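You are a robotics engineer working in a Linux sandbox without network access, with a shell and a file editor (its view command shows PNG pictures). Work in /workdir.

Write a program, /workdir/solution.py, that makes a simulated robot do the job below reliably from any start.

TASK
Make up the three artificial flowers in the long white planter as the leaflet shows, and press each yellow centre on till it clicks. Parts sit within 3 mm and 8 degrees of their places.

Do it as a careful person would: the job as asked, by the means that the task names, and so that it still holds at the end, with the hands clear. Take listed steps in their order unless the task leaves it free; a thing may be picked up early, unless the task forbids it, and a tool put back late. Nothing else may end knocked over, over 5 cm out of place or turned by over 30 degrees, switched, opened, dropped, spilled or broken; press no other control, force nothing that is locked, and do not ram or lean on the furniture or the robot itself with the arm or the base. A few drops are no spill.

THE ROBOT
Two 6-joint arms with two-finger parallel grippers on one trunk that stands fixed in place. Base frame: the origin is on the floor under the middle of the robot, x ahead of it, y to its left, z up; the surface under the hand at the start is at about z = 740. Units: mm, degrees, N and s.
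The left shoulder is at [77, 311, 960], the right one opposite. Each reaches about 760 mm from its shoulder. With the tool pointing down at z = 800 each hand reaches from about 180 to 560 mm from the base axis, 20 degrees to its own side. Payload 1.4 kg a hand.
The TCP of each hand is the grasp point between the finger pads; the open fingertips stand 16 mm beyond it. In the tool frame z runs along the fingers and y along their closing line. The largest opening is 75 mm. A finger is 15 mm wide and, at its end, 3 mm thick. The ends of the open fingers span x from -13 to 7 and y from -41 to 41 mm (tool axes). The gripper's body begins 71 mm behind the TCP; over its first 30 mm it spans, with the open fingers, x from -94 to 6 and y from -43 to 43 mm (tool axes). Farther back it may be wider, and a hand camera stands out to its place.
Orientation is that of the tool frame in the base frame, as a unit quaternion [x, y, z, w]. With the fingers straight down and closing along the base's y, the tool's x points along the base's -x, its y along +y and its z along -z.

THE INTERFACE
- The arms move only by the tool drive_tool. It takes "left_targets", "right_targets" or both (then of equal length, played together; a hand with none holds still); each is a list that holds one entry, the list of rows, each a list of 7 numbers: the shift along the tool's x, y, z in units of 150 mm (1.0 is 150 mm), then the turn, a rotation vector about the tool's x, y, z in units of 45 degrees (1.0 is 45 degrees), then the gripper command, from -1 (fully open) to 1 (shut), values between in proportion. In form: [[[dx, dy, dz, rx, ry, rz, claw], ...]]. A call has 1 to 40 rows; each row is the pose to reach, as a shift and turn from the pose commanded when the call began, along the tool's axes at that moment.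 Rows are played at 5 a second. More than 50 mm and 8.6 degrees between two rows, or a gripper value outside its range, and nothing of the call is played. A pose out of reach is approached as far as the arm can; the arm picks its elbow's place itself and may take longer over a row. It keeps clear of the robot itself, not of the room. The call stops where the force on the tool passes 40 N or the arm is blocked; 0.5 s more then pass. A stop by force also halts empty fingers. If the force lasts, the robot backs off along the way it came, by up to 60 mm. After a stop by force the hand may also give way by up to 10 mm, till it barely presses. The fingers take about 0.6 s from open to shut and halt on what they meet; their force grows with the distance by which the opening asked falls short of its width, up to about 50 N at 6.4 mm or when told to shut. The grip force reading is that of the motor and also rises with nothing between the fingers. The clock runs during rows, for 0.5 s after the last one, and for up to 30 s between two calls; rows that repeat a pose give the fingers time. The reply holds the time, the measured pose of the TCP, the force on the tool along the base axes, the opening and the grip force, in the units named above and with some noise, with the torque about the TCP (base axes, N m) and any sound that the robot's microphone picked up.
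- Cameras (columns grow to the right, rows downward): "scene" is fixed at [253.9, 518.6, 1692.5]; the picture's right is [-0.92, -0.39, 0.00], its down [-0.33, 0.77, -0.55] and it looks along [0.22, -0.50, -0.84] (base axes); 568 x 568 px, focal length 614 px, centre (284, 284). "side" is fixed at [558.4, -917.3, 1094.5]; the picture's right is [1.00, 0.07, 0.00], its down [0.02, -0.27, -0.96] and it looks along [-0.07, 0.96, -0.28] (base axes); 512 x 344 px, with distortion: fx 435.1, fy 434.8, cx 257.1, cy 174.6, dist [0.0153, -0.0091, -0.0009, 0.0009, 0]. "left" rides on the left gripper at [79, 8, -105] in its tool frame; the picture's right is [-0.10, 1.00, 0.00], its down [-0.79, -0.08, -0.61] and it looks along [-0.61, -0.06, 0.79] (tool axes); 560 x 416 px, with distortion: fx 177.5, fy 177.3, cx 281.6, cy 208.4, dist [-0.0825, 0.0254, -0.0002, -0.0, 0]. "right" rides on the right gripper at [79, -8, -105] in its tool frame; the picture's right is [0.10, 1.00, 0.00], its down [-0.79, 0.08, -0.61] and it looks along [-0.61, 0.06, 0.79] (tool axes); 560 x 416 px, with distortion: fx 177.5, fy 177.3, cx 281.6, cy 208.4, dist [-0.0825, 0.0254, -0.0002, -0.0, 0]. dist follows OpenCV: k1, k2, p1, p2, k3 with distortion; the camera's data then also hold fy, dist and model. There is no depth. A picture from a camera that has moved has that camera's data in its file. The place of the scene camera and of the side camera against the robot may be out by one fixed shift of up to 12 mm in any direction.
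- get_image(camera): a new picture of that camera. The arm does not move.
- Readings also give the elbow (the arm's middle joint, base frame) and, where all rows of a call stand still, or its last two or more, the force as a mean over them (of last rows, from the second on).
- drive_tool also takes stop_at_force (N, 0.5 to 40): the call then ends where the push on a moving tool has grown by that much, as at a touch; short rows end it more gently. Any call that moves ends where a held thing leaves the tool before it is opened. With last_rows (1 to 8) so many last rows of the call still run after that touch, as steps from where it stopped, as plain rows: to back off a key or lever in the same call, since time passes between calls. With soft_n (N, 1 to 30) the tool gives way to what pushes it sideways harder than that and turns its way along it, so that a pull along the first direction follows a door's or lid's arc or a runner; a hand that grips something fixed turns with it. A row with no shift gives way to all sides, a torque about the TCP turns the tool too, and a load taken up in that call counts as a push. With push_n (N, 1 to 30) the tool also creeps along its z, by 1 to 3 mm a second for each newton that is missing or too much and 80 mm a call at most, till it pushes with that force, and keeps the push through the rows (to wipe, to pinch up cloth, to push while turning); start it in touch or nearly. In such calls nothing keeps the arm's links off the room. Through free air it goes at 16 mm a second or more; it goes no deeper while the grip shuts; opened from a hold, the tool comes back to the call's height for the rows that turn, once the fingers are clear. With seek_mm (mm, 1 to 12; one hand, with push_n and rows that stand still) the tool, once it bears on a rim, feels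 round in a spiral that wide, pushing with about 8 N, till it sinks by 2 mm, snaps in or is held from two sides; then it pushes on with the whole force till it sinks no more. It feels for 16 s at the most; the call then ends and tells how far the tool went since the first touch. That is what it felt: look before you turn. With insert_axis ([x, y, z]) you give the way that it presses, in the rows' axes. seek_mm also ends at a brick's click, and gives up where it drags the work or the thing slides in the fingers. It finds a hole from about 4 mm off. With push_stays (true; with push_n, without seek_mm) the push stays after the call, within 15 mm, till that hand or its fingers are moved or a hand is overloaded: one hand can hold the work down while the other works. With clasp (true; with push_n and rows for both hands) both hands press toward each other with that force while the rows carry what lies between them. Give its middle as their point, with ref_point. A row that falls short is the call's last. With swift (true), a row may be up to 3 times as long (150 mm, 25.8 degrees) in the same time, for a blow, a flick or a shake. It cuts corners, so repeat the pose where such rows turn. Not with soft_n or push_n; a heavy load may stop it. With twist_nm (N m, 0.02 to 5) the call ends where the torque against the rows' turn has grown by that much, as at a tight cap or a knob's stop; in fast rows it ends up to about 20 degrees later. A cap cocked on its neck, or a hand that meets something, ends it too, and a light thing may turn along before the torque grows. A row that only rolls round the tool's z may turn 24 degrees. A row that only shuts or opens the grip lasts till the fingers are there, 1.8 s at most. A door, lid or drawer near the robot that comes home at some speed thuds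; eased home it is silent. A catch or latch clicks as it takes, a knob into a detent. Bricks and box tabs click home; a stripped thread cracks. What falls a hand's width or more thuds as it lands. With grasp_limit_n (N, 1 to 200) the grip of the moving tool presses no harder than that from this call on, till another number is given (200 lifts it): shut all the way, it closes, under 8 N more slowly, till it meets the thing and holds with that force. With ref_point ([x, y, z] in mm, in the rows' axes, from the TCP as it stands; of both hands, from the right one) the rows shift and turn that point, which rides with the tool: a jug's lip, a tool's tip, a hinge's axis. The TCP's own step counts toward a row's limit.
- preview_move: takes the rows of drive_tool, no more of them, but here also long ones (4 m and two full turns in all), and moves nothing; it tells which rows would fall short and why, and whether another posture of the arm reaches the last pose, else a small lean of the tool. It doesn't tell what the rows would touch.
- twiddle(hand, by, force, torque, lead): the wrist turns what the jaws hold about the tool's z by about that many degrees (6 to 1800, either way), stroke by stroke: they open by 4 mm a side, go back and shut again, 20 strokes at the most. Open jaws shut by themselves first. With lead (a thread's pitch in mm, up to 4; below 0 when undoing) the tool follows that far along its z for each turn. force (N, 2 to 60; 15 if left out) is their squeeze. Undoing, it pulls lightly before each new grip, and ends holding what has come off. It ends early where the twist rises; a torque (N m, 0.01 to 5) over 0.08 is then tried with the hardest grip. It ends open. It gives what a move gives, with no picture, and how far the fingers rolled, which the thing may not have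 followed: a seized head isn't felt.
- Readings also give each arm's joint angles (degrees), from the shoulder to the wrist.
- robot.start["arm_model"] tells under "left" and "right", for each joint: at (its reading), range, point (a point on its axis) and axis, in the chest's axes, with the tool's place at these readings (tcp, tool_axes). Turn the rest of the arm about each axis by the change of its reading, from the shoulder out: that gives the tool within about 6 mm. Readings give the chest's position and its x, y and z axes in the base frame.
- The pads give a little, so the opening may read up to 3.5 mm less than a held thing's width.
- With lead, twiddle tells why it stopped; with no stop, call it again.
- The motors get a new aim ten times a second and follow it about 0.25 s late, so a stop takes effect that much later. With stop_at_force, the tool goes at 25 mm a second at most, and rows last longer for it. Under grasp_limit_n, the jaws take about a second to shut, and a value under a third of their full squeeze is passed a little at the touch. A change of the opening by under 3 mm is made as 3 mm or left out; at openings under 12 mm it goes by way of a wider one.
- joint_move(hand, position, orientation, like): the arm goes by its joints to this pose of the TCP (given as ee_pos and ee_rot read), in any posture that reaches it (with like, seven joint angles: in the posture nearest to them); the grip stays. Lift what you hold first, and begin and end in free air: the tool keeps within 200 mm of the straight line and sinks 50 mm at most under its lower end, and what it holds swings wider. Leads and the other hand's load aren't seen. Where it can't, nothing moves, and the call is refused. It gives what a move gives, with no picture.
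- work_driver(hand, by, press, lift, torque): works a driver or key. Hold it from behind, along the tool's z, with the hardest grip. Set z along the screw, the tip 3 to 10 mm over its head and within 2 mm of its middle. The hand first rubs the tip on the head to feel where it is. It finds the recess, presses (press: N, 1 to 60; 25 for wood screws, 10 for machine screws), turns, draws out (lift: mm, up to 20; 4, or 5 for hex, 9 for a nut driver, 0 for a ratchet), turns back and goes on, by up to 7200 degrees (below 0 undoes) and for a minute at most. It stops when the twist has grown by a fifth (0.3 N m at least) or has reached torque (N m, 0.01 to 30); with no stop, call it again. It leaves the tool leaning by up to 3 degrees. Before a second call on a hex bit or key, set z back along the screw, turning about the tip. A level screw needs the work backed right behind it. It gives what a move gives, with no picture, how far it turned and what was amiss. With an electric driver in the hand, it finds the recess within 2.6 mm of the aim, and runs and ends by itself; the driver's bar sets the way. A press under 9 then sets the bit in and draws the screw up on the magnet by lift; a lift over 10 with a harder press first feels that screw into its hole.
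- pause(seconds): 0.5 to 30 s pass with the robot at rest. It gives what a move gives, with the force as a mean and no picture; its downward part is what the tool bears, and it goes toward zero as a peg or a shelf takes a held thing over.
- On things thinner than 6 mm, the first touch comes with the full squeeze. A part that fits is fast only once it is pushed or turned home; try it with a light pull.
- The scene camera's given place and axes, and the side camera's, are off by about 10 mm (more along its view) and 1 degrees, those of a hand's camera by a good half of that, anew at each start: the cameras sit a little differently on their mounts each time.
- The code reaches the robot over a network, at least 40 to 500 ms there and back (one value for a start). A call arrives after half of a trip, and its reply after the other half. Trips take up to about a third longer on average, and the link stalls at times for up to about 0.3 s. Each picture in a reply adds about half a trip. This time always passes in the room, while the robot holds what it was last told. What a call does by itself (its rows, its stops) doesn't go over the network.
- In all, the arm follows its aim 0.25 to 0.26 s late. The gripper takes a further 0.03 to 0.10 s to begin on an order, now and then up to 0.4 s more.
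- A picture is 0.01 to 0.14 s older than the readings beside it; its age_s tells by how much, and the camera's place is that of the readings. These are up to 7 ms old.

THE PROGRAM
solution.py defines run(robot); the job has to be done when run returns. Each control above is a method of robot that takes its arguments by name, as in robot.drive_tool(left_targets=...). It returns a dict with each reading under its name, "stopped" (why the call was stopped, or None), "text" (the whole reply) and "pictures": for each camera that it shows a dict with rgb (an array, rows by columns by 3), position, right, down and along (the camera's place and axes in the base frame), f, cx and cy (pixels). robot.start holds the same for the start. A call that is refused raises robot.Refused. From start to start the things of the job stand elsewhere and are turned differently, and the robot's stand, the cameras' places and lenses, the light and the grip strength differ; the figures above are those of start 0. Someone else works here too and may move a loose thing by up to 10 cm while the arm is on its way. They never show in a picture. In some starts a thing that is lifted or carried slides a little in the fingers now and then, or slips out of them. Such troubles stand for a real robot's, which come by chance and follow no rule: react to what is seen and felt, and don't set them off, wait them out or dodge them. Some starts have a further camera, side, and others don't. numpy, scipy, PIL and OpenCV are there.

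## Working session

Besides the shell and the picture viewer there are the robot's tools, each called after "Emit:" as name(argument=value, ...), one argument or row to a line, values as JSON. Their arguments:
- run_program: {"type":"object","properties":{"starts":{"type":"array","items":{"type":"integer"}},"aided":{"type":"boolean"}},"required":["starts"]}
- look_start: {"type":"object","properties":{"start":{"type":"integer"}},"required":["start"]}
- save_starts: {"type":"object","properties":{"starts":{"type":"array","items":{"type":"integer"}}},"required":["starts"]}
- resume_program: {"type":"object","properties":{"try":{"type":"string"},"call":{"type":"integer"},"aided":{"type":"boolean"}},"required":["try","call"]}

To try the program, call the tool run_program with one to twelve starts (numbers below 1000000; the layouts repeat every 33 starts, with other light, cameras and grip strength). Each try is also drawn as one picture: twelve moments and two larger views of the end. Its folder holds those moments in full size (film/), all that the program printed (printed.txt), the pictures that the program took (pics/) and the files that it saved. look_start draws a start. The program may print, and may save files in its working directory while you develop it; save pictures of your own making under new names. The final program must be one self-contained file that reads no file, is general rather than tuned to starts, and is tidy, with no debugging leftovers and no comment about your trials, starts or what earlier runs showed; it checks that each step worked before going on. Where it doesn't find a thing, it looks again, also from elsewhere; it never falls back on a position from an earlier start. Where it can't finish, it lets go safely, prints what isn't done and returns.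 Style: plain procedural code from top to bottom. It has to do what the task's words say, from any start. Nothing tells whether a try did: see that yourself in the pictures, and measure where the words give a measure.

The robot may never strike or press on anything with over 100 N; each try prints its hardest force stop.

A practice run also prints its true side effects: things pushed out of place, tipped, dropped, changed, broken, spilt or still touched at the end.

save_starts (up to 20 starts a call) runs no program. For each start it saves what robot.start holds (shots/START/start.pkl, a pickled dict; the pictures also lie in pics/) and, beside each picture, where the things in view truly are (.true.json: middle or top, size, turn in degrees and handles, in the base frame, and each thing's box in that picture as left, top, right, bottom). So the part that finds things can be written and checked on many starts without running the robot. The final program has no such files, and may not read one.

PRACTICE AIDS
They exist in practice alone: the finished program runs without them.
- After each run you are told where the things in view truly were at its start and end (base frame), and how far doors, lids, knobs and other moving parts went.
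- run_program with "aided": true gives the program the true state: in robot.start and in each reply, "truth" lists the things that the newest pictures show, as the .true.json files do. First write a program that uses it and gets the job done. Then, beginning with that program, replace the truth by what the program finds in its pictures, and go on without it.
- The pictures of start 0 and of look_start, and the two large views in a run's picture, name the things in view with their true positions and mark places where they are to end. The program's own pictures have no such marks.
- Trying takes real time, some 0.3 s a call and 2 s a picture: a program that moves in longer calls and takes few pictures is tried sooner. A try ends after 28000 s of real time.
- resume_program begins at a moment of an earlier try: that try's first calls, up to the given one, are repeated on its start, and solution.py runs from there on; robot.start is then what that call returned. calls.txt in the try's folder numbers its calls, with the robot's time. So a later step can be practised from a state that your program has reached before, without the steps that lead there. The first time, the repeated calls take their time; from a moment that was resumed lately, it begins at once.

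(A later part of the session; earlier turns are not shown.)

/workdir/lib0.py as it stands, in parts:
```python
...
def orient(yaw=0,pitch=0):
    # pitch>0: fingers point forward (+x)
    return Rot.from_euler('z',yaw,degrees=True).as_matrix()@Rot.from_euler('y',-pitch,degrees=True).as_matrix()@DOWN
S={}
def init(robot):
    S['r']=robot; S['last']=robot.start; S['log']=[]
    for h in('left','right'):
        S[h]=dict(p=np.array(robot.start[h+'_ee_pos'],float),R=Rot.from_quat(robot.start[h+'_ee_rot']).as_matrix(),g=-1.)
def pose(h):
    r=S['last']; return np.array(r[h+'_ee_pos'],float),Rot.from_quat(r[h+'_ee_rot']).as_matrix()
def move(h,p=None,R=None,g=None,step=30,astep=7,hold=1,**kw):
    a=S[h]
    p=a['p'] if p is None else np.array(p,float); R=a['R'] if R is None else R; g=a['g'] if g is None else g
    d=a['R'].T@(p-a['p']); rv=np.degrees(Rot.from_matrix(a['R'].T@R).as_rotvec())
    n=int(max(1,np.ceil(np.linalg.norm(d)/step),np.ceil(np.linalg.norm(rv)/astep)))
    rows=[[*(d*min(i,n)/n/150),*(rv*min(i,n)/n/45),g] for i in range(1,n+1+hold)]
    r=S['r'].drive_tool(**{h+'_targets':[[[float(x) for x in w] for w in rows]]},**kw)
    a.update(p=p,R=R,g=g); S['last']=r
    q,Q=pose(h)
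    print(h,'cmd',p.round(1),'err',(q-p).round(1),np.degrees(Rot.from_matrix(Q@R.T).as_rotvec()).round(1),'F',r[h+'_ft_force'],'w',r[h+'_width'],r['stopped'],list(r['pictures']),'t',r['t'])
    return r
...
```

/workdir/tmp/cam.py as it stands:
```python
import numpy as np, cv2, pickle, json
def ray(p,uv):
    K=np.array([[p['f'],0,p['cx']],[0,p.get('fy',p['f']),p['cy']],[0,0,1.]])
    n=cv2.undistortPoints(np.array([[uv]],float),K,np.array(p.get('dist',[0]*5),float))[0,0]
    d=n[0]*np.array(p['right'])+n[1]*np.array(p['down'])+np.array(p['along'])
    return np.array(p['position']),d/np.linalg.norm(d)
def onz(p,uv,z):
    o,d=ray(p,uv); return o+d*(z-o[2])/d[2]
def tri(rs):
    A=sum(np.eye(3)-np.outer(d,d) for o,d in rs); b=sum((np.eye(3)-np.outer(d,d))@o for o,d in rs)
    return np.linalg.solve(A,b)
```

Emit:
run_program(
  starts=[0],
  aided=true,
)

```text
start 0: the program ran to its end; ended at 40 s after 36 calls; force stops 0; side effects: none; picture: runs/004_start0/film.png
truly, at the start (base frame, mm): flower planter middle [531.0, -54.0, 770.0], turned -84.0 degrees; flower stem middle [647.0, 336.0, 819.0], turned 60.0 degrees; leaf collar middle [587.0, 371.0, 772.0], turned -30.0 degrees; large petal ring middle [570.0, -323.0, 756.0], turned 93.0 degrees; small petal ring middle [489.0, -398.0, 757.0], turned 93.0 degrees; flower stem middle [612.0, 275.0, 819.0], turned 60.0 degrees; leaf collar middle [551.0, 310.0, 772.0], turned -30.0 degrees; large petal ring middle [574.0, -393.0, 756.0], turned 93.0 degrees; small petal ring middle [482.0, -258.0, 757.0], turned 93.0 degrees; flower stem middle [576.0, 215.0, 819.0], turned 60.0 degrees; leaf collar middle [516.0, 250.0, 772.0], turned -30.0 degrees; large petal ring middle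 [567.0, -253.0, 756.0], turned 93.0 degrees; small petal ring middle [485.0, -328.0, 757.0], turned 93.0 degrees; flower centre middle [528.0, 405.0, 770.0], turned 60.0 degrees; flower centre middle [493.0, 345.0, 770.0], turned 60.0 degrees; flower centre middle [457.0, 285.0, 770.0], turned 60.0 degrees
truly, at the end (base frame, mm): flower planter middle [531.0, -54.0, 770.0], turned -84.0 degrees; flower stem middle [647.0, 336.0, 819.0], turned 60.0 degrees; leaf collar middle [587.0, 371.0, 772.0], turned -30.0 degrees; large petal ring middle [536.0, -348.0, 756.0], turned 92.0 degrees; small petal ring middle [454.0, -423.0, 757.0], turned 92.0 degrees; flower stem middle [612.0, 275.0, 819.0], turned 60.0 degrees; leaf collar middle [551.0, 310.0, 772.0], turned -30.0 degrees; large petal ring middle [539.0, -419.0, 756.0], turned 55.0 degrees; small petal ring middle [449.0, -283.0, 757.0], turned 92.0 degrees; flower stem middle [576.0, 215.0, 819.0], turned 60.0 degrees; leaf collar middle [516.0, 250.0, 772.0], turned -30.0 degrees; large petal ring middle [533.0, -278.0, 756.0], turned 86.0 degrees; small petal ring middle [451.0, -353.0, 757.0], turned 92.0 degrees; flower centre middle [528.0, 405.0, 770.0], turned 60.0 degrees; flower centre middle [493.0, 345.0, 770.0], turned 60.0 degrees; flower centre middle [457.0, 285.0, 770.0], turned 60.0 degrees
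': [762.0, 779.0]}, {'name': 'flower centre', 'centre': [493.0, 345.0, 770.0], 'size': [12.0, 12.0, 17.0], 'yaw': 60.0, 'tilt': 0, 'foot_top_z': [762.0, 779.0]}, {'name': 'flower centre', 'centre': [457.0, 285.0, 770.0], 'size': [12.0, 12.0, 17.0], 'yaw': 60.0, 'tilt': 0, 'foot_top_z': [762.0, 779.0]}], 'pictures': {}}
right cmd [ 600. -210.  950.] err [-8.1 -2.4 -3.1] [-0.4  1.7  1.1] F [-7.2, -3.6, 0.0] w 75.0 None [] t 3.9
right cmd [ 760. -210.  880.] err [-2.6  0.9  8. ] [ 0.5 -0.7 -0.5] F [-14.4, -1.9, 1.9] w 75.0 None [] t 6.0
right cmd [ 785. -210.  885.] err [-4.1  0.4  7.1] [ 0.5  0.4 -0.5] F [-16.0, -2.4, 1.4] w 75.0 None [] t 7.4
right cmd [ 770. -150.  880.] err [-0.2 -4.   0. ] [ 0.4  0.6 -1.1] F [3.7, 1.5, 0.2] w 75.0 None [] t 9.1
right cmd [ 600. -320.  900.] err [ 6.  -0.7 -8.9] [-0.2  0.  -1.1] F [8.3, 0.0, -1.3] w 75.0 None [] t 12.0
right cmd [ 566.  -320.   773.2] err [ 3.4 -0.1  8.9] [-0.2 -1.3 -0.7] F [-3.9, 0.3, 1.1] w 75.0 None [] t 13.8
right cmd [ 653.  -315.   805.3] err [-4.4 -3.5  8.8] [-0.4  0.4 -0.4] F [-12.6, 0.4, 1.3] w 75.0 None [] t 15.7
right cmd [ 560.1 -320.   781.6] err [-0.3  0.8 -8.8] [-0.1  1.3 -0.7] F [6.3, 0.1, -2.3] w 75.0 None [] t 17.6
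right cmd [ 551.9 -390.   814.1] err [ 3.9 -2.2  7. ] [ 0.  -0.  -1.1] F [0.8, 0.5, 4.2] w 75.0 None [] t 19.7
right cmd [ 521.9 -320.   814.1] err [-0.4  0.9 -8.8] [-0.6  1.4  0.7] F [3.5, -2.4, -3.8] w 75.0 None [] t 21.4
left cmd [450. 330. 950.] err [-0.1  4.3  6. ] [ 0.9 -0.   0.5] F [1.0, 0.5, 3.5] w 75.0 None [] t 24.0
left cmd [536.9 309.1 800.3] err [-9.7 -0.4 -0.1] [-0.4  1.1 -0.6] F [-7.5, 0.2, 2.0] w 75.0 None [] t 26.1
left cmd [557.3 298.8 817.2] err [5.2 0.8 9.5] [ 1.2 -0.6  0.1] F [1.3, 0.1, 3.9] w 75.0 None [] t 27.9
left cmd [557.3 298.8 957.2] err [ -0.    0.6 -11.1] [0.7 0.  0.1] F [-0.1, -0.8, -3.4] w 75.0 None [] t 30.0
left cmd [637.4 251.5 959.6] err [-9.1 -1.  -3.6] [ 0.6  1.5 -0.6] F [-7.0, 1.3, 0.3] w 75.0 None [] t 31.7
left cmd [652.5 242.3 974.5] err [-9.  -0.2 -3. ] [ 0.3  1.3 -0.4] F [-8.7, 0.8, 1.2] w 75.0 None [] t 32.9
left cmd [612.5 267.3 989.5] err [ 3.3 -1.2 -9.4] [0.1 1.4 0.7] F [8.1, 1.0, -0.6] w 75.0 None [] t 34.4
left cmd [538.3 213.  915.9] err [0.5 4.7 3.2] [ 0.4 -0.8  1.4] F [-9.1, -1.0, -1.2] w 75.0 None [] t 36.5
left cmd [514.7 230.5 831.6] err [-0.   0.4  5.5] [-1.  -0.3  0.8] F [-10.3, -1.7, 0.1] w 75.0 None [] t 38.1
left cmd [492.  214.3 838.3] err [-1.4  0.3 -1.1] [ 1.7 -0.  -0.3] F [-8.5, -4.8, 0.9] w 75.0 None [] t 40.0
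```

```bash
cd /workdir; cut -c1-600 runs/004_start0/printed.txt | head -3; cat > tmp/view.py <<'E'
import pickle,cv2,numpy as np,sys
def load(run,n):
    d=pickle.load(open(f'/workdir/runs/{run}/{n}.pkl','rb'))
    return list(d['pictures'].values())[0]
def grid(ims,w,out='/workdir/tmp/v.png'):
    H=max(i.shape[0] for i in ims);W=max(i.shape[1] for i in ims)
    ims=[cv2.copyMakeBorder(i,0,H-i.shape[0],0,W-i.shape[1],cv2.BORDER_CONSTANT) for i in ims]
    while len(ims)%w: ims.append(np.zeros_like(ims[0]))
    cv2.imwrite(out,np.vstack([np.hstack(ims[i:i+w]) for i in range(0,len(ims),w)]))
if __name__=='__main__':
    grid([load(sys.argv[1],n)['rgb'][::-1,::-1,::-1] for n in sys.argv[3:]],int(sys.argv[2]))
E
python3 tmp/view.py 004_start0 3 a0 a1 a3 a4 a5 a6 b0 b1 b2 b3 b4 b5
```

```text
{'stopped': None, 'text': 'every row is in reach', 'every row is in reach': '', 'truth': [{'name': 'flower planter', 'centre': [531.0, -54.0, 770.0], 'size': [214.0, 74.0, 61.0], 'yaw': -84.0, 'tilt': 0, 'foot_top_z': [740.0, 801.0]}, {'name': 'flower stem', 'centre': [647.0, 336.0, 819.0], 'size': [12.0, 12.0, 151.0], 'yaw': 60.0, 'tilt': 0, 'foot_top_z': [744.0, 895.0]}, {'name': 'leaf collar', 'centre': [587.0, 371.0, 772.0], 'size': [90.0, 24.0, 20.0], 'yaw': -30.0, 'tilt': 0, 'foot_top_z': [762.0, 782.0]}, {'name': 'large petal ring', 'centre': [570.0, -323.0, 756.0], 'size': [56.0, 58.0,
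{'stopped': None, 'text': 'right hand would fall short: row 1 (row 1: joint 4 at its end (1 is at the shoulder); short by 587.0 mm and 0.0 degrees; no clear posture reaches the last pose from here)', 'right hand would fall short': 'row 1 (row 1: joint 4 at its end (1 is at the shoulder); short by 587.0 mm and 0.0 degrees; no clear posture reaches the last pose from here)', 'truth': [{'name': 'flower planter', 'centre': [531.0, -54.0, 770.0], 'size': [214.0, 74.0, 61.0], 'yaw': -84.0, 'tilt': 0, 'foot_top_z': [740.0, 801.0]}, {'name': 'flower stem', 'centre': [647.0, 336.0, 819.0], 'size': [12.
right cmd [ 600. -210.  950.] err [-8.1 -2.4 -3.1] [-0.4  1.7  1.1] F [-7.2, -3.6, 0.0] w 75.0 None [] t 3.9
```

View /workdir/tmp/v.png

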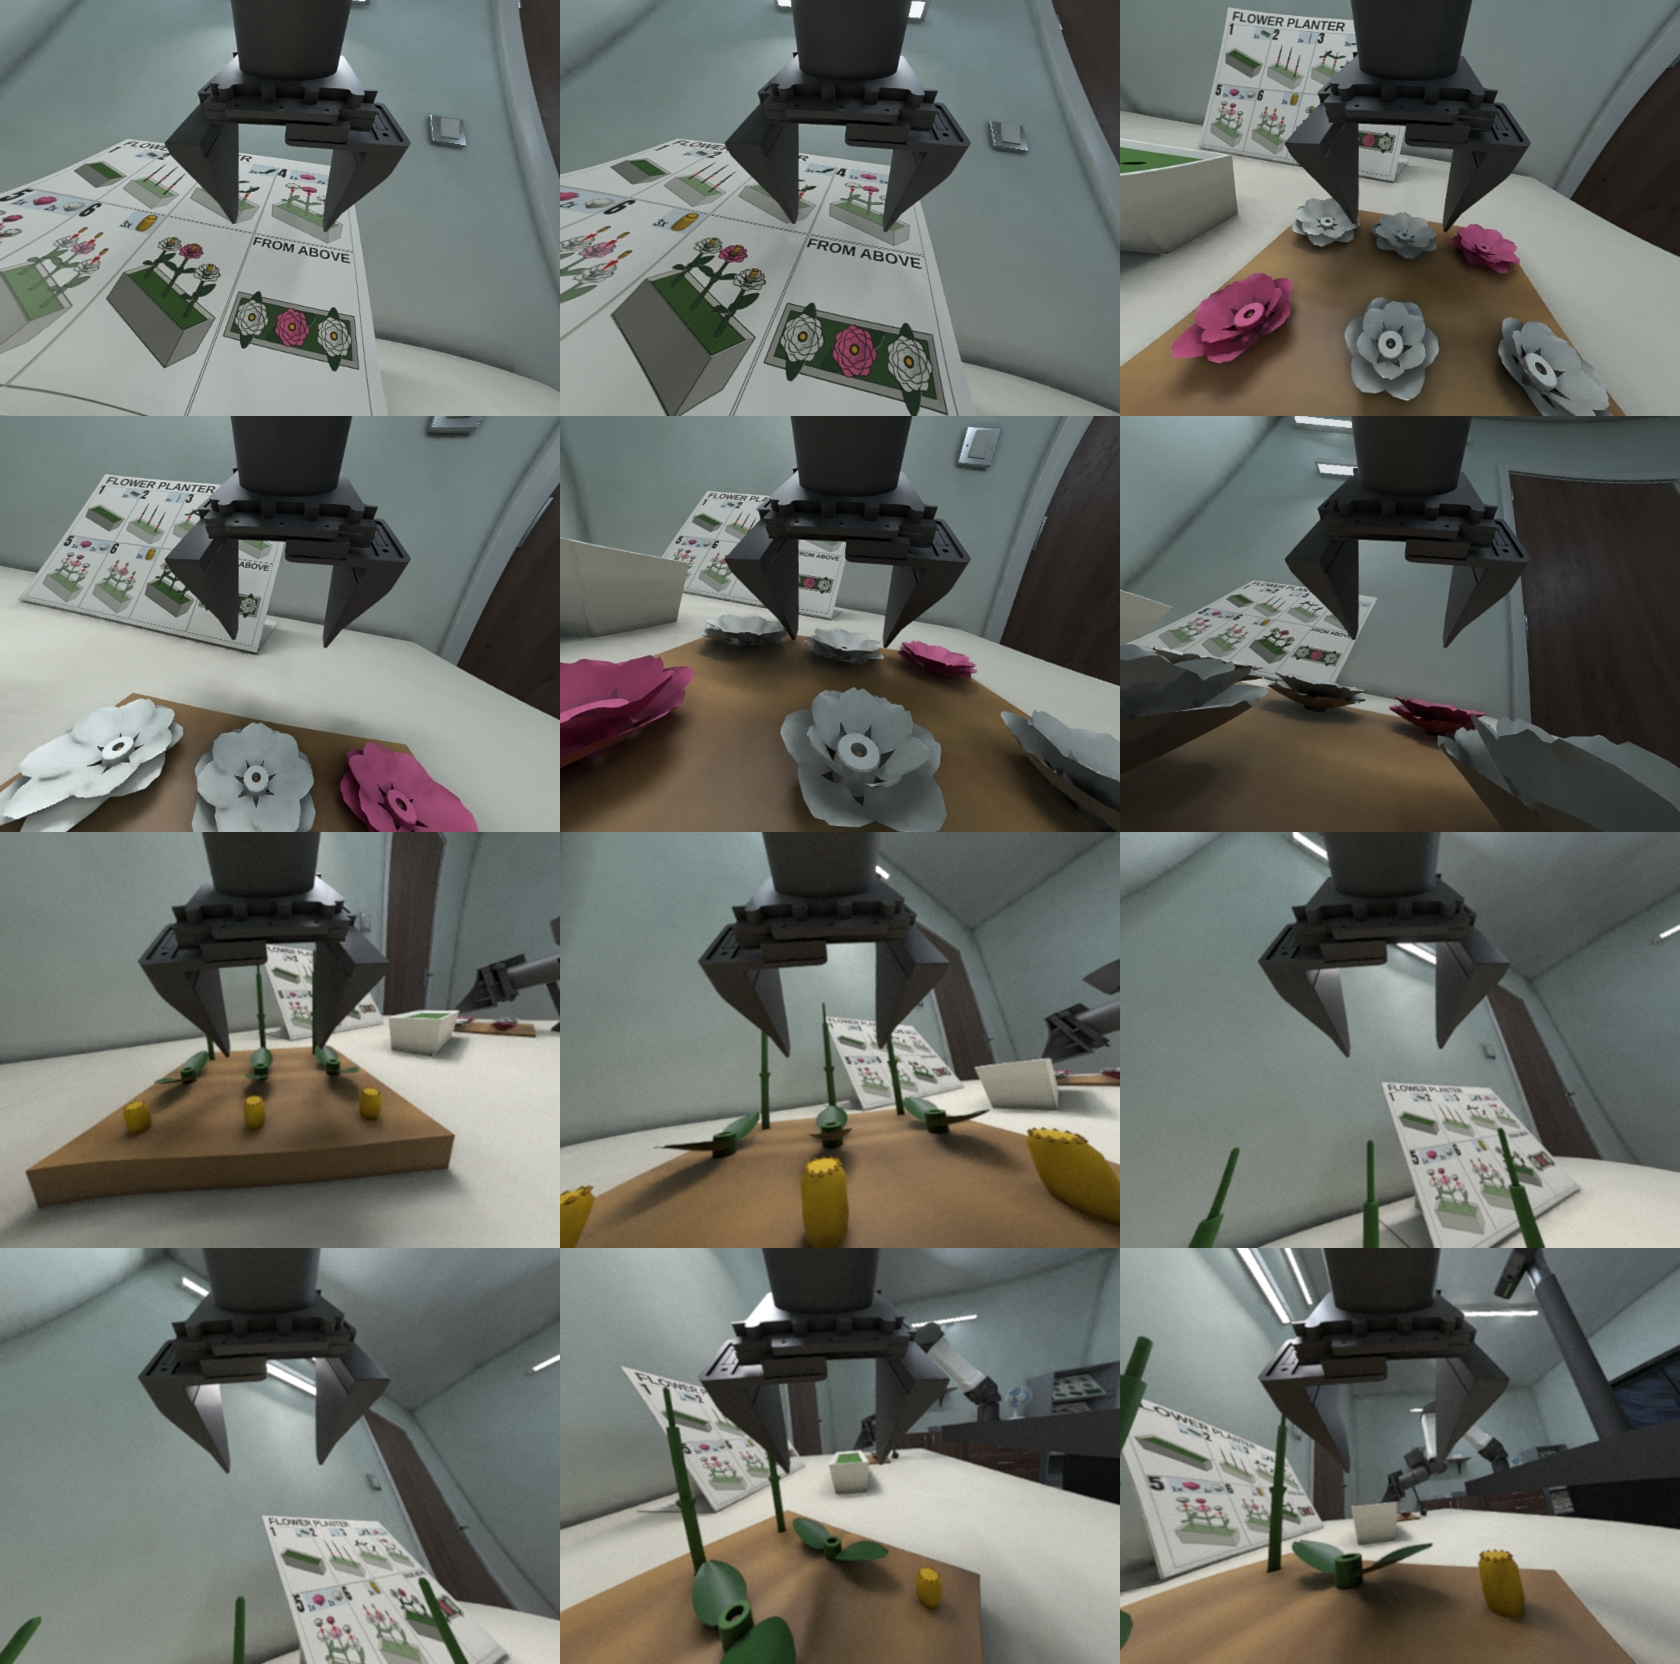

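```bash
cd /workdir; cat >> tmp/view.py <<'E'
def virt(p,uv,f,size,up=None):
    """virtual undistorted view looking through pixel uv; world-up upright"""
    from cam import ray
    o,d=ray(p,uv); up=np.array([0,0,1.]) if up is None else np.array(up,float)
    r=np.cross(d,up); r/=np.linalg.norm(r); dn=np.cross(d,r)
    W,H=size; x,y=np.meshgrid((np.arange(W)-W/2)/f,(np.arange(H)-H/2)/f)
    D=d+x[...,None]*r+y[...,None]*dn
    return sample(p,D)
def sample(p,D):
    C=D@np.array([p['right'],p['down'],p['along']]).T
    x=C[...,0]/C[...,2];y=C[...,1]/C[...,2]; k=p.get('dist',[0]*5); r2=x*x+y*y; s=1+k[0]*r2+k[1]*r2*r2
    return cv2.remap(np.ascontiguousarray(p['rgb'][:,:,::-1]),(x*s*p['f']+p['cx']).astype('f4'),(y*s*p.get('fy',p['f'])+p['cy']).astype('f4'),cv2.INTER_CUBIC)
def plane(p,c,ex,ey,res,size):
    W,H=size; x,y=np.meshgrid((np.arange(W)-W/2)*res,(np.arange(H)-H/2)*res)
    return sample(p,np.array(c)+x[...,None]*np.array(ex)+y[...,None]*np.array(ey)-p['position'])
E
cd tmp; python3 - <<'E'
from view import *
from cam import *
R='004_start0'
p=load(R,'a0')
# homography from planter outline corners (upright px)
K=np.array([[p['f'],0,p['cx']],[0,p['fy'],p['cy']],[0,0,1]])
und=lambda p:cv2.undistort(p['rgb'][:,:,::-1],K,p['dist'])
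p1=load(R,'a1')
src=np.array([[783-560,298],[940-560,322],[947-560,399],[764-560,347]],float); src=np.array([559,415])-src
n=cv2.undistortPoints(src[:,None],K,p1['dist'])[:,0]
dst=np.array([[0,0],[214,0],[214,74],[0,74]],float)*4+[60,120]
Hm=cv2.getPerspectiveTransform(dst.astype('f4'),n.astype('f4'))
x,y=np.meshgrid(np.arange(980),np.arange(520)); q=np.stack([x,y,np.ones_like(x)],-1)@Hm.T; q/=q[...,2:]
A=sample(p1,q@np.array([p1['right'],p1['down'],p1['along']]))
B=virt(p1,(559-125,415-300),650,(600,520))
p3=load(R,'a3');p4=load(R,'a4')
c=onz(p3,(559-271,415-343),757); C=plane(p3,c,[0,-1,0],[-1,0,0],0.12,(520,520))
c=onz(p4,(559-256,415-361),757); D=plane(p4,c,[0,-1,0],[-1,0,0],0.14,(520,520))
E=virt(load(R,'b5'),(559-228,415-320),700,(540,520))
cv2.imwrite('v.png',np.vstack([np.hstack([A,B]),np.hstack([C,D,E])]))
E
```

```text
(no output)
```

View /workdir/tmp/v.png

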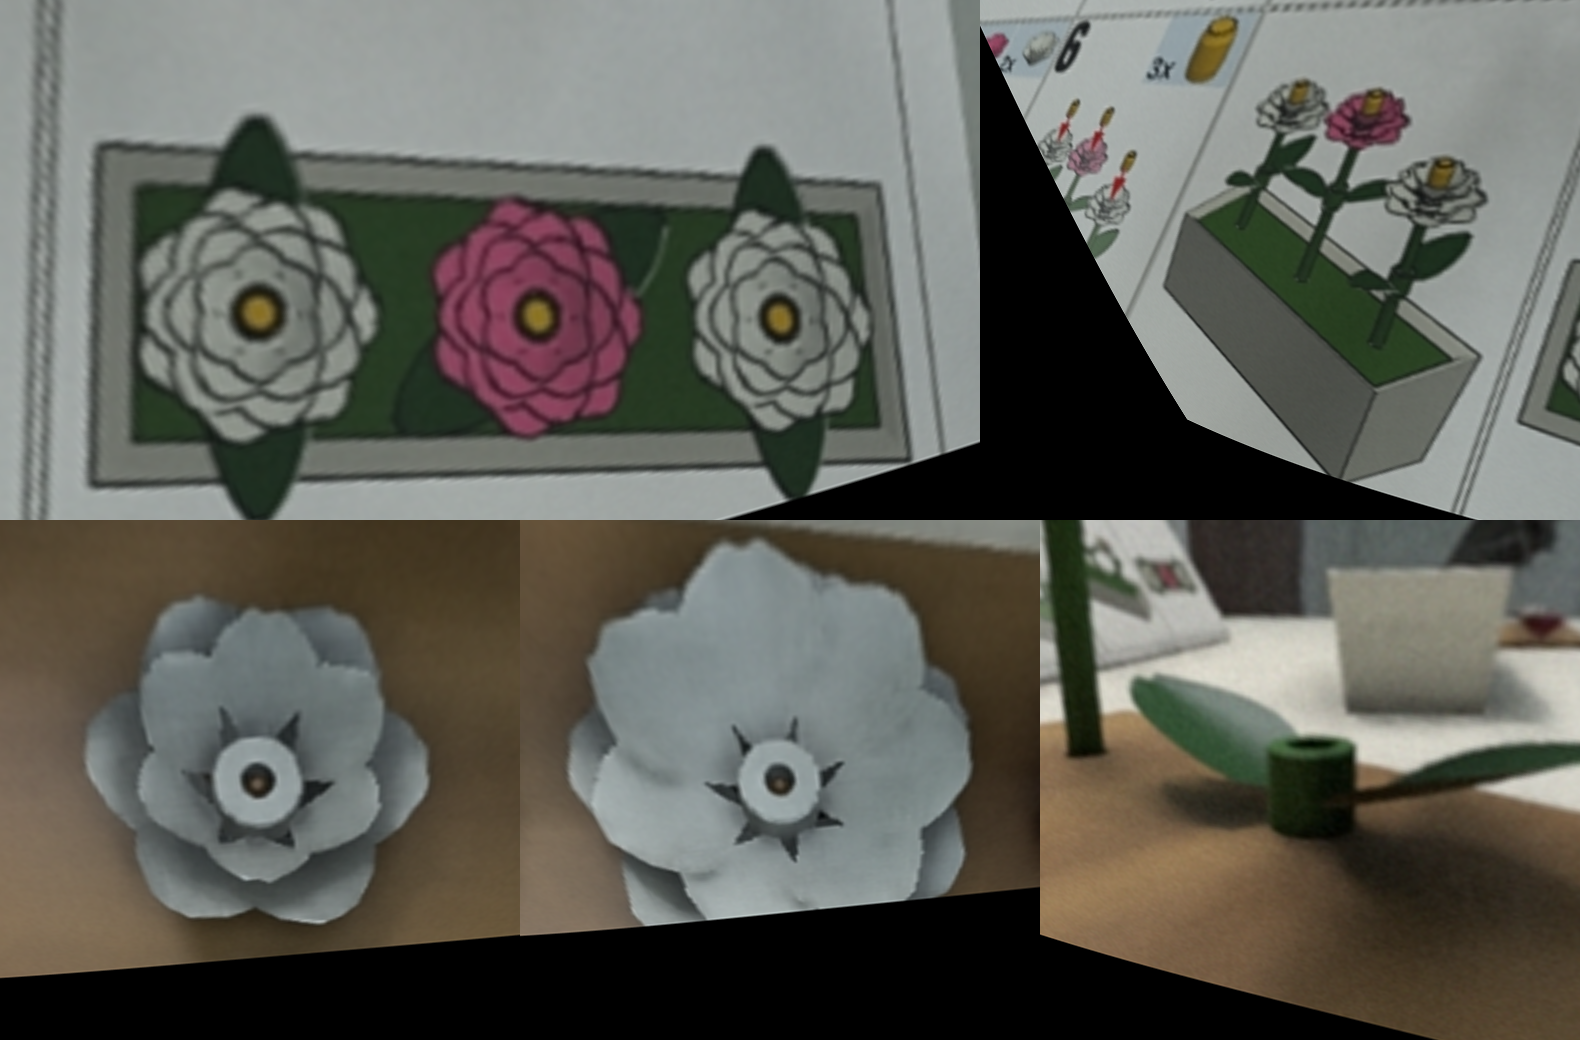

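```bash
cd /workdir; cat >> lib0.py <<'E'
IDX=[0,1,3,4,5,6]
def fk(h,q,pts=False):
    m=S['r'].start['arm_model'][h] if 'AM' not in S else S['AM'][h]; R=np.eye(3); t=np.zeros(3); P=[];A=[]
    for k,i in enumerate(IDX):
        a=np.array(m['axis'][i]); a=a/np.linalg.norm(a); c=np.array(m['point'][i])
        P.append(R@c+t+[0,0,960]); A.append(R@a)
        Q=Rot.from_rotvec(a*np.radians(q[k]-m['at'][i])).as_matrix()
        t=R@(c-Q@c)+t; R=R@Q
    p=R@np.array(m['tcp'])+t+[0,0,960]; T=Rot.from_matrix(R@np.array(m['tool_axes']).T).as_matrix()
    return (p,T,np.array(P),np.array(A)) if pts else (p,T)
def ik(h,p,R,q0=None):
    q=np.array([0,40,80,30,90,0.]) if q0 is None else np.array(q0,float)
    for it in range(60):
        a,T,P,A=fk(h,q,True)
        e=np.r_[p-a,200*Rot.from_matrix(R@T.T).as_rotvec()]
        if np.linalg.norm(e)<0.002: break
        J=np.vstack([np.cross(A,a-P).T,200*A.T])
        dq=np.degrees(np.linalg.solve(J.T@J+np.eye(6)*25,J.T@e))
        q=q+dq*min(1,15/np.abs(dq).max())
    return q
def joints(h): return np.array(S['last'][h+'_joint angles'])[IDX]
E
sed -i "s/^    print(h,'cmd'/    if S.get('v',1): print(h,'cmd'/" lib0.py
cat lib0.py > solution.py; cat >> solution.py <<'E'
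def run(robot):
    init(robot); h='right'
    move(h,[530,-90,900],orient(25,45))
    q0=ik(h,S[h]['p'],S[h]['R']); print(q0, joints(h))
    S['v']=0; L=[]
    def rec(j,q,pic):
        d=dict(j=j,q=q.copy(),st={k:v for k,v in S['last'].items() if k not in('pictures','truth')})
        if pic: d['pic']=robot.get_image(camera=h)['pictures'][h]
        L.append(d)
    for j in range(6):
        seq=list(np.arange(.5,3.1,.5))+list(np.arange(2.5,-3.1,-.5))+list(np.arange(-2.5,.1,.5))
        for k,s in enumerate(seq):
            q=q0.copy(); q[j]+=s
            move(h,*fk(h,q)); rec(j,q,k%2==1)
    for k in range(3):
        move(h,[530,-90,940],orient(25,45)); move(h,[530,-90,900]); rec(6,q0,1)
        S['last']=robot.pause(seconds=5); rec(7,q0,1)
        move(h,[400,-300,940],orient(-25,25)); move(h,[400,-100,980],orient(15,45)); move(h,[530,-90,900],orient(25,45));rec(8,q0,1)
    pickle.dump(L,open('L.pkl','wb'))
E
```

```text
(no output)
```

Emit:
run_program(
  starts=[0],
)

```text
start 0: the program ran to its end; ended at 219 s after 244 calls; force stops 0; side effects: none; picture: runs/005_start0/film.png
truly, at the start (base frame, mm): flower planter middle [531.0, -54.0, 770.0], turned -84.0 degrees; flower stem middle [647.0, 336.0, 819.0], turned 60.0 degrees; leaf collar middle [587.0, 371.0, 772.0], turned -30.0 degrees; large petal ring middle [570.0, -323.0, 756.0], turned 93.0 degrees; small petal ring middle [489.0, -398.0, 757.0], turned 93.0 degrees; flower stem middle [612.0, 275.0, 819.0], turned 60.0 degrees; leaf collar middle [551.0, 310.0, 772.0], turned -30.0 degrees; large petal ring middle [574.0, -393.0, 756.0], turned 93.0 degrees; small petal ring middle [482.0, -258.0, 757.0], turned 93.0 degrees; flower stem middle [576.0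, 215.0, 819.0], turned 60.0 degrees; leaf collar middle [516.0, 250.0, 772.0], turned -30.0 degrees; large petal ring middle [567.0, -253.0, 756.0], turned 93.0 degrees; small petal ring middle [485.0, -328.0, 757.0], turned 93.0 degrees; flower centre middle [528.0, 405.0, 770.0], turned 60.0 degrees; flower centre middle [493.0, 345.0, 770.0], turned 60.0 degrees; flower centre middle [457.0, 285.0, 770.0], turned 60.0 degrees
truly, at the end (base frame, mm): flower planter middle [531.0, -54.0, 770.0], turned -84.0 degrees; flower stem middle [647.0, 336.0, 819.0], turned 60.0 degrees; leaf collar middle [587.0, 371.0, 772.0], turned -30.0 degrees; large petal ring middle [570.0, -323.0, 756.0], turned 93.0 degrees; small petal ring middle [489.0, -398.0, 757.0], turned 93.0 degrees; flower stem middle [612.0, 275.0, 819.0], turned 60.0 degrees; leaf collar middle [551.0, 310.0, 772.0], turned -30.0 degrees; large petal ring middle [574.0, -393.0, 756.0], turned 93.0 degrees; small petal ring middle [482.0, -258.0, 757.0], turned 93.0 degrees; flower stem middle [576.0, 215.0, 819.0], turned 60.0 degrees; leaf collar middle [516.0, 250.0, 772.0], turned -30.0 degrees; large petal ring middle [567.0, -253.0, 756.0], turned 93.0 degrees; small petal ring middle [485.0, -328.0, 757.0], turned 93.0 degrees; flower centre middle [528.0, 405.0, 770.0], turned 60.0 degrees; flower centre middle [493.0, 345.0, 770.0], turned 60.0 degrees; flower centre middle [457.0, 285.0, 770.0], turned 60.0 degrees
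right cmd [530. -90. 900.] err [-7.2 -4.2 -2.6] [-0.3  1.   0.8] F [-6.6, -5.1, 0.2] w 75.0 None [] t 4.0
[23.89148267 27.4283063  98.02698305  9.5510113  89.22477418 -0.78320194] [23.6 26.5 99.5 10.1 88.4 -1.4]
```

```bash
cd /workdir/tmp; cat > an1.py <<'E'
import pickle,numpy as np,cv2
from kin import *
from cam import *
np.set_printoptions(linewidth=200,suppress=True,precision=2)
L=pickle.load(open('../runs/005_start0/L.pkl','rb'))
for j in range(6):
    D=[d for d in L if d['j']==j]
    print(j,' '.join('%.1f'%(np.array(d['st']['right_joint angles'])[IDX][j]-d['q'][j]) for d in D))
    print('   others',np.array(D[0]['st']['right_joint angles'])[IDX]-D[0]['q'],np.array(D[-1]['st']['right_joint angles'])[IDX]-D[-1]['q'])
for d in L:
    if d['j']>5: print(d['j'],np.array(d['st']['right_joint angles'])[IDX]-d['q'],d['st']['right_ee_pos'],d['st']['right_ft_force'])
# image-based rotation of the camera versus the reading
P=[d for d in L if 'pic' in d]
def ax(p): return np.array([p['right'],p['down'],p['along']]).T
p0=P[0]['pic']; g0=cv2.cvtColor(p0['rgb'],cv2.COLOR_RGB2GRAY)
K=np.array([[p0['f'],0,p0['cx']],[0,p0['fy'],p0['cy']],[0,0,1]])
cv2.imwrite('v.png',cv2.resize(p0['rgb'][::-1,::-1,::-1],None,fx=2,fy=2,interpolation=cv2.INTER_CUBIC))
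E
python3 an1.py
```

```text
0 -0.6 -0.6 -0.7 -0.4 -0.6 -0.6 -0.2 0.1 0.5 0.4 0.4 0.4 0.5 0.3 0.4 0.4 0.3 0.4 0.0 -0.3 -0.5 -0.4 -0.4 -0.4
   others [-0.59 -0.93  1.47  0.35 -0.72 -0.52] [-0.39 -0.83  0.87  0.25 -0.52 -0.42]
1 -1.3 -1.7 -1.5 -1.5 -1.5 -1.3 -0.8 -0.4 0.1 0.6 1.0 1.5 1.5 1.6 1.6 1.7 1.7 1.5 1.0 0.6 0.1 -0.4 -0.8 -1.3
   others [-0.39 -1.33  0.87  0.25 -0.52 -0.42] [-0.19 -1.33  0.57  0.25 -0.42 -0.42]
2 0.1 -0.4 -0.7 -0.3 -0.5 -0.6 -0.1 0.4 0.8 1.3 1.5 1.4 1.5 1.6 1.4 1.5 1.5 1.4 0.9 0.4 -0.1 -0.6 -0.5 -0.8
   others [-0.19 -1.33  0.07  0.25 -0.42 -0.42] [-0.09 -1.13 -0.83  0.15 -0.42 -0.32]
3 -0.4 -0.9 -1.1 -1.6 -1.5 -1.3 -0.8 -0.3 0.1 0.6 0.9 0.4 0.3 0.8 1.2 0.9 0.5 0.8 0.3 -0.2 -0.7 -1.2 -1.1 -1.2
   others [-0.09 -1.13 -0.43 -0.35 -0.42 -0.32] [-0.19 -0.83 -0.03 -1.15 -0.32 -0.32]
4 -0.8 -1.1 -1.0 -1.0 -0.9 -0.9 -0.4 0.1 0.5 0.9 1.2 1.1 1.0 1.0 1.4 0.9 1.2 1.1 0.7 0.2 -0.2 -0.6 -0.9 -0.9
   others [-0.09 -0.83 -0.03 -1.05 -0.82 -0.32] [-0.09 -0.73  0.07 -0.75 -0.92 -0.32]
5 -0.7 -0.9 -0.6 -1.1 -0.9 -0.7 -0.2 0.3 0.7 0.6 1.0 0.9 0.7 0.5 1.0 0.9 0.7 0.6 0.1 -0.3 -0.8 -0.6 -1.1 -0.8
   others [-0.19 -0.73  0.07 -0.75 -0.82 -0.72] [ 0.01 -0.53  0.17 -0.75 -0.52 -0.82]
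6 [-0.09 -0.93 -0.73  0.75 -0.52 -0.82] [531.7, -89.5, 911.3] [1.1, -0.2, 3.9]
7 [-0.09 -0.93 -0.63  0.45 -0.52 -0.82] [532.1, -89.2, 910.7] [1.2, -0.2, 2.3]
8 [ 0.51 -0.83  1.17  0.95  1.28  0.88] [521.7, -92.3, 897.2] [-8.5, -2.0, -0.2]
6 [ 0.31 -0.83 -0.73  0.75  0.68  0.78] [530.9, -87.9, 910.1] [1.2, 3.1, 2.6]
7 [ 0.31 -0.83 -0.63  0.55  0.68  0.78] [531.3, -88.2, 909.6] [1.0, 1.8, 3.0]
8 [ 0.31 -1.03  1.17  0.95  1.28  0.88] [522.6, -93.3, 898.7] [-8.0, -2.5, -0.4]
6 [ 0.31 -1.03 -0.53  1.15  1.08  0.68] [529.7, -89.9, 909.4] [-0.5, 1.5, 3.4]
7 [ 0.31 -0.93 -0.53  0.85  1.08  0.68] [530.3, -90.1, 909.0] [-1.3, 0.5, 2.6]
8 [ 0.41 -0.83  1.27  0.75  1.08  0.78] [522.0, -92.2, 897.4] [-7.3, -1.5, -0.2]
```

View /workdir/tmp/v.png

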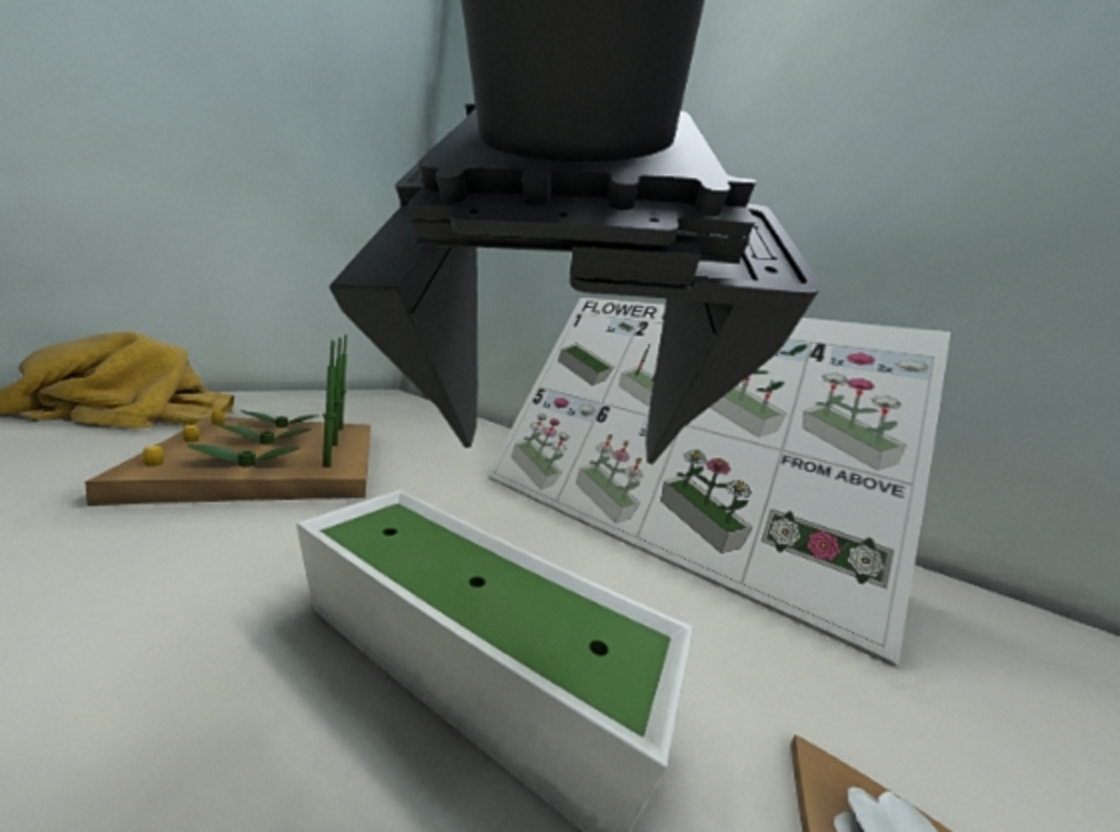

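```bash
cd /workdir/tmp; cat >> cam.py <<'E'
def proj(p,X):
    C=(np.atleast_2d(X)-p['position'])@np.array([p['right'],p['down'],p['along']]).T
    x=C[:,0]/C[:,2];y=C[:,1]/C[:,2]; k=p.get('dist',[0]*5); r2=x*x+y*y; s=1+k[0]*r2+k[1]*r2*r2
    return np.c_[x*s*p['f']+p['cx'],y*s*p.get('fy',p['f'])+p['cy']]
E
cat > an2.py <<'E'
import pickle,numpy as np,cv2
from kin import *
from cam import *
np.set_printoptions(linewidth=200,suppress=True,precision=2)
L=pickle.load(open('../runs/005_start0/L.pkl','rb'))
P=[d for d in L if 'pic' in d]
def cen(p,uv):
    g=p['rgb'][:,:,1].astype(float)
    for it in range(4):
        x,y=np.round(uv).astype(int); w=g[y-6:y+7,x-8:x+9]; bg=np.percentile(w,75)
        m=np.clip(bg-w-0.15*bg,0,None); Y,X=np.mgrid[y-6:y+7,x-8:x+9]
        uv=np.array([(m*X).sum(),(m*Y).sum()])/m.sum()
    return uv
p0=P[0]['pic']
X=[onz(p0,cen(p0,np.array([559-u/2,415-v/2])),795) for u,v in((390,531),(477,582),(598,648))]
print(X)
last=None
for d in P:
    p=d['pic']; u=proj(p,X[1])[0]; c=cen(p,u)
    if d['j']!=last: print('\nj',d['j'],end=': ')
    last=d['j']; j=min(last,5)
    print('%.1f(%.2f %.2f)'%(np.array(d['st']['right_joint angles'])[IDX][j],*(c-u)),end=' ')
E
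python3 an2.py
cd ..; cat lib0.py > solution.py; cat >> solution.py <<'E'
def run(robot):
    init(robot); h='right'
    move(h,[530,-20,930],orient(25,45))
    S['v']=0
    def qm(): return ik(h,*pose(h),joints(h))
    def rows(Q):
        a=S[h]; out=[]
        for q in Q:
            p,R=fk(h,q)
            out.append([float(x) for x in [*(a['R'].T@(p-a['p'])/150),*(np.degrees(Rot.from_matrix(a['R'].T@R).as_rotvec())/45),a['g']]])
        S['last']=robot.drive_tool(right_targets=[out]); a.update(p=p,R=R)
    def dj(j,p0,q):
        a,T,P,A=fk(h,q,True); v=np.cross(A[j],a-P[j]); d=pose(h)[0]-p0
        return d@v/np.linalg.norm(v)
    W=[.5,1.5,1.1,1.1,1.0]
    for j in range(5):
        q=qm(); rows([q]); q0=q.copy(); out=[]
        for k in range(30):
            p0=pose(h)[0]; q=q0.copy(); q[j]+=W[j]*.7+k*.07; rows([q]); out.append(dj(j,p0,q))
        print('ramp',j,' '.join('%.1f'%x for x in out))
        for n in (1,2):
          for sg in (-1,1):
            out=[]
            for k in range(12):
                q0=qm(); rows([q0]); p0=pose(h)[0]; q=q0.copy(); q[j]+=sg*(W[j]*.8+k*.1); rows([q]*n+[q0]); out.append(dj(j,p0,q))
            print('pulse',j,n,sg,' '.join('%.1f'%x for x in out))
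        move(h,[530,-20,930],orient(25,45))
E
```

```text
[array([551.  ,  56.17, 795.  ]), array([545.12, -31.  , 795.  ]), array([ 539.88, -107.37,  795.  ])]

j 0: 24.3(0.01 -0.03) 25.5(0.39 -1.26) 26.3(1.04 -2.19) 26.0(-2.16 -2.54) 25.3(-2.53 -1.68) 24.3(-2.76 -0.92) 23.2(-3.12 0.83) 22.3(-3.53 1.76) 21.3(-3.80 2.79) 21.6(-0.82 3.35) 22.5(-0.18 2.13) 23.5(0.44 1.11) 
j 1: 26.7(-0.13 0.42) 27.9(-1.12 0.43) 29.1(-2.05 -0.13) 29.0(-2.00 0.38) 29.0(-1.77 1.23) 28.9(-1.94 1.74) 28.0(-1.38 1.93) 27.1(-0.57 2.26) 25.9(0.63 2.26) 26.0(0.68 1.55) 26.0(0.89 1.02) 26.1(1.01 0.37) 
j 2: 98.6(0.49 0.13) 99.7(-0.75 0.21) 100.4(-0.65 -0.28) 100.4(-1.08 -0.01) 100.3(-0.87 0.30) 99.4(-0.15 0.83) 98.6(0.66 0.95) 97.5(1.50 0.75) 96.4(2.70 0.74) 96.4(2.67 0.36) 96.4(2.57 0.13) 97.2(1.53 0.23) 
j 3: 9.7(1.14 0.13) 10.0(1.05 -0.15) 11.3(0.29 -0.36) 11.3(0.16 -0.40) 11.2(0.10 -0.13) 10.0(0.88 0.42) 9.4(1.13 0.43) 8.5(1.41 0.70) 7.4(1.95 0.96) 7.4(1.27 0.77) 7.4(1.06 0.57) 8.4(0.50 0.17) 
j 4: 89.1(-0.23 0.19) 90.2(-0.01 0.70) 91.3(-0.27 1.02) 91.3(0.30 1.14) 91.1(1.02 1.40) 90.3(1.42 1.09) 89.2(1.75 0.59) 88.1(1.98 -0.17) 87.3(2.60 -0.04) 87.4(1.48 -0.37) 87.6(1.06 -0.32) 88.3(0.25 -0.31) 
j 5: -0.7(0.10 -0.09) 0.1(0.09 0.02) 1.5(-0.39 -0.10) 1.5(-0.39 -0.21) 0.8(-0.14 -0.05) 0.1(-0.52 0.00) -1.3(0.04 0.04) -1.9(0.12 0.03) -3.2(-0.16 0.14) -3.1(0.18 0.15) -2.4(0.29 0.19) -1.6(-0.02 0.18) 
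j 6: -1.6(-0.35 0.11) 
j 7: -1.6(-0.07 -0.19) 
j 8: 0.1(-2.46 0.80) 
j 6: 0.0(-1.50 0.46) 
j 7: 0.0(-1.47 -0.34) 
j 8: 0.1(-2.61 -0.05) 
j 6: -0.1(-1.64 0.30) 
j 7: -0.1(-1.40 -0.13) 
j 8: 0.0(-2.89 -0.25) 
```

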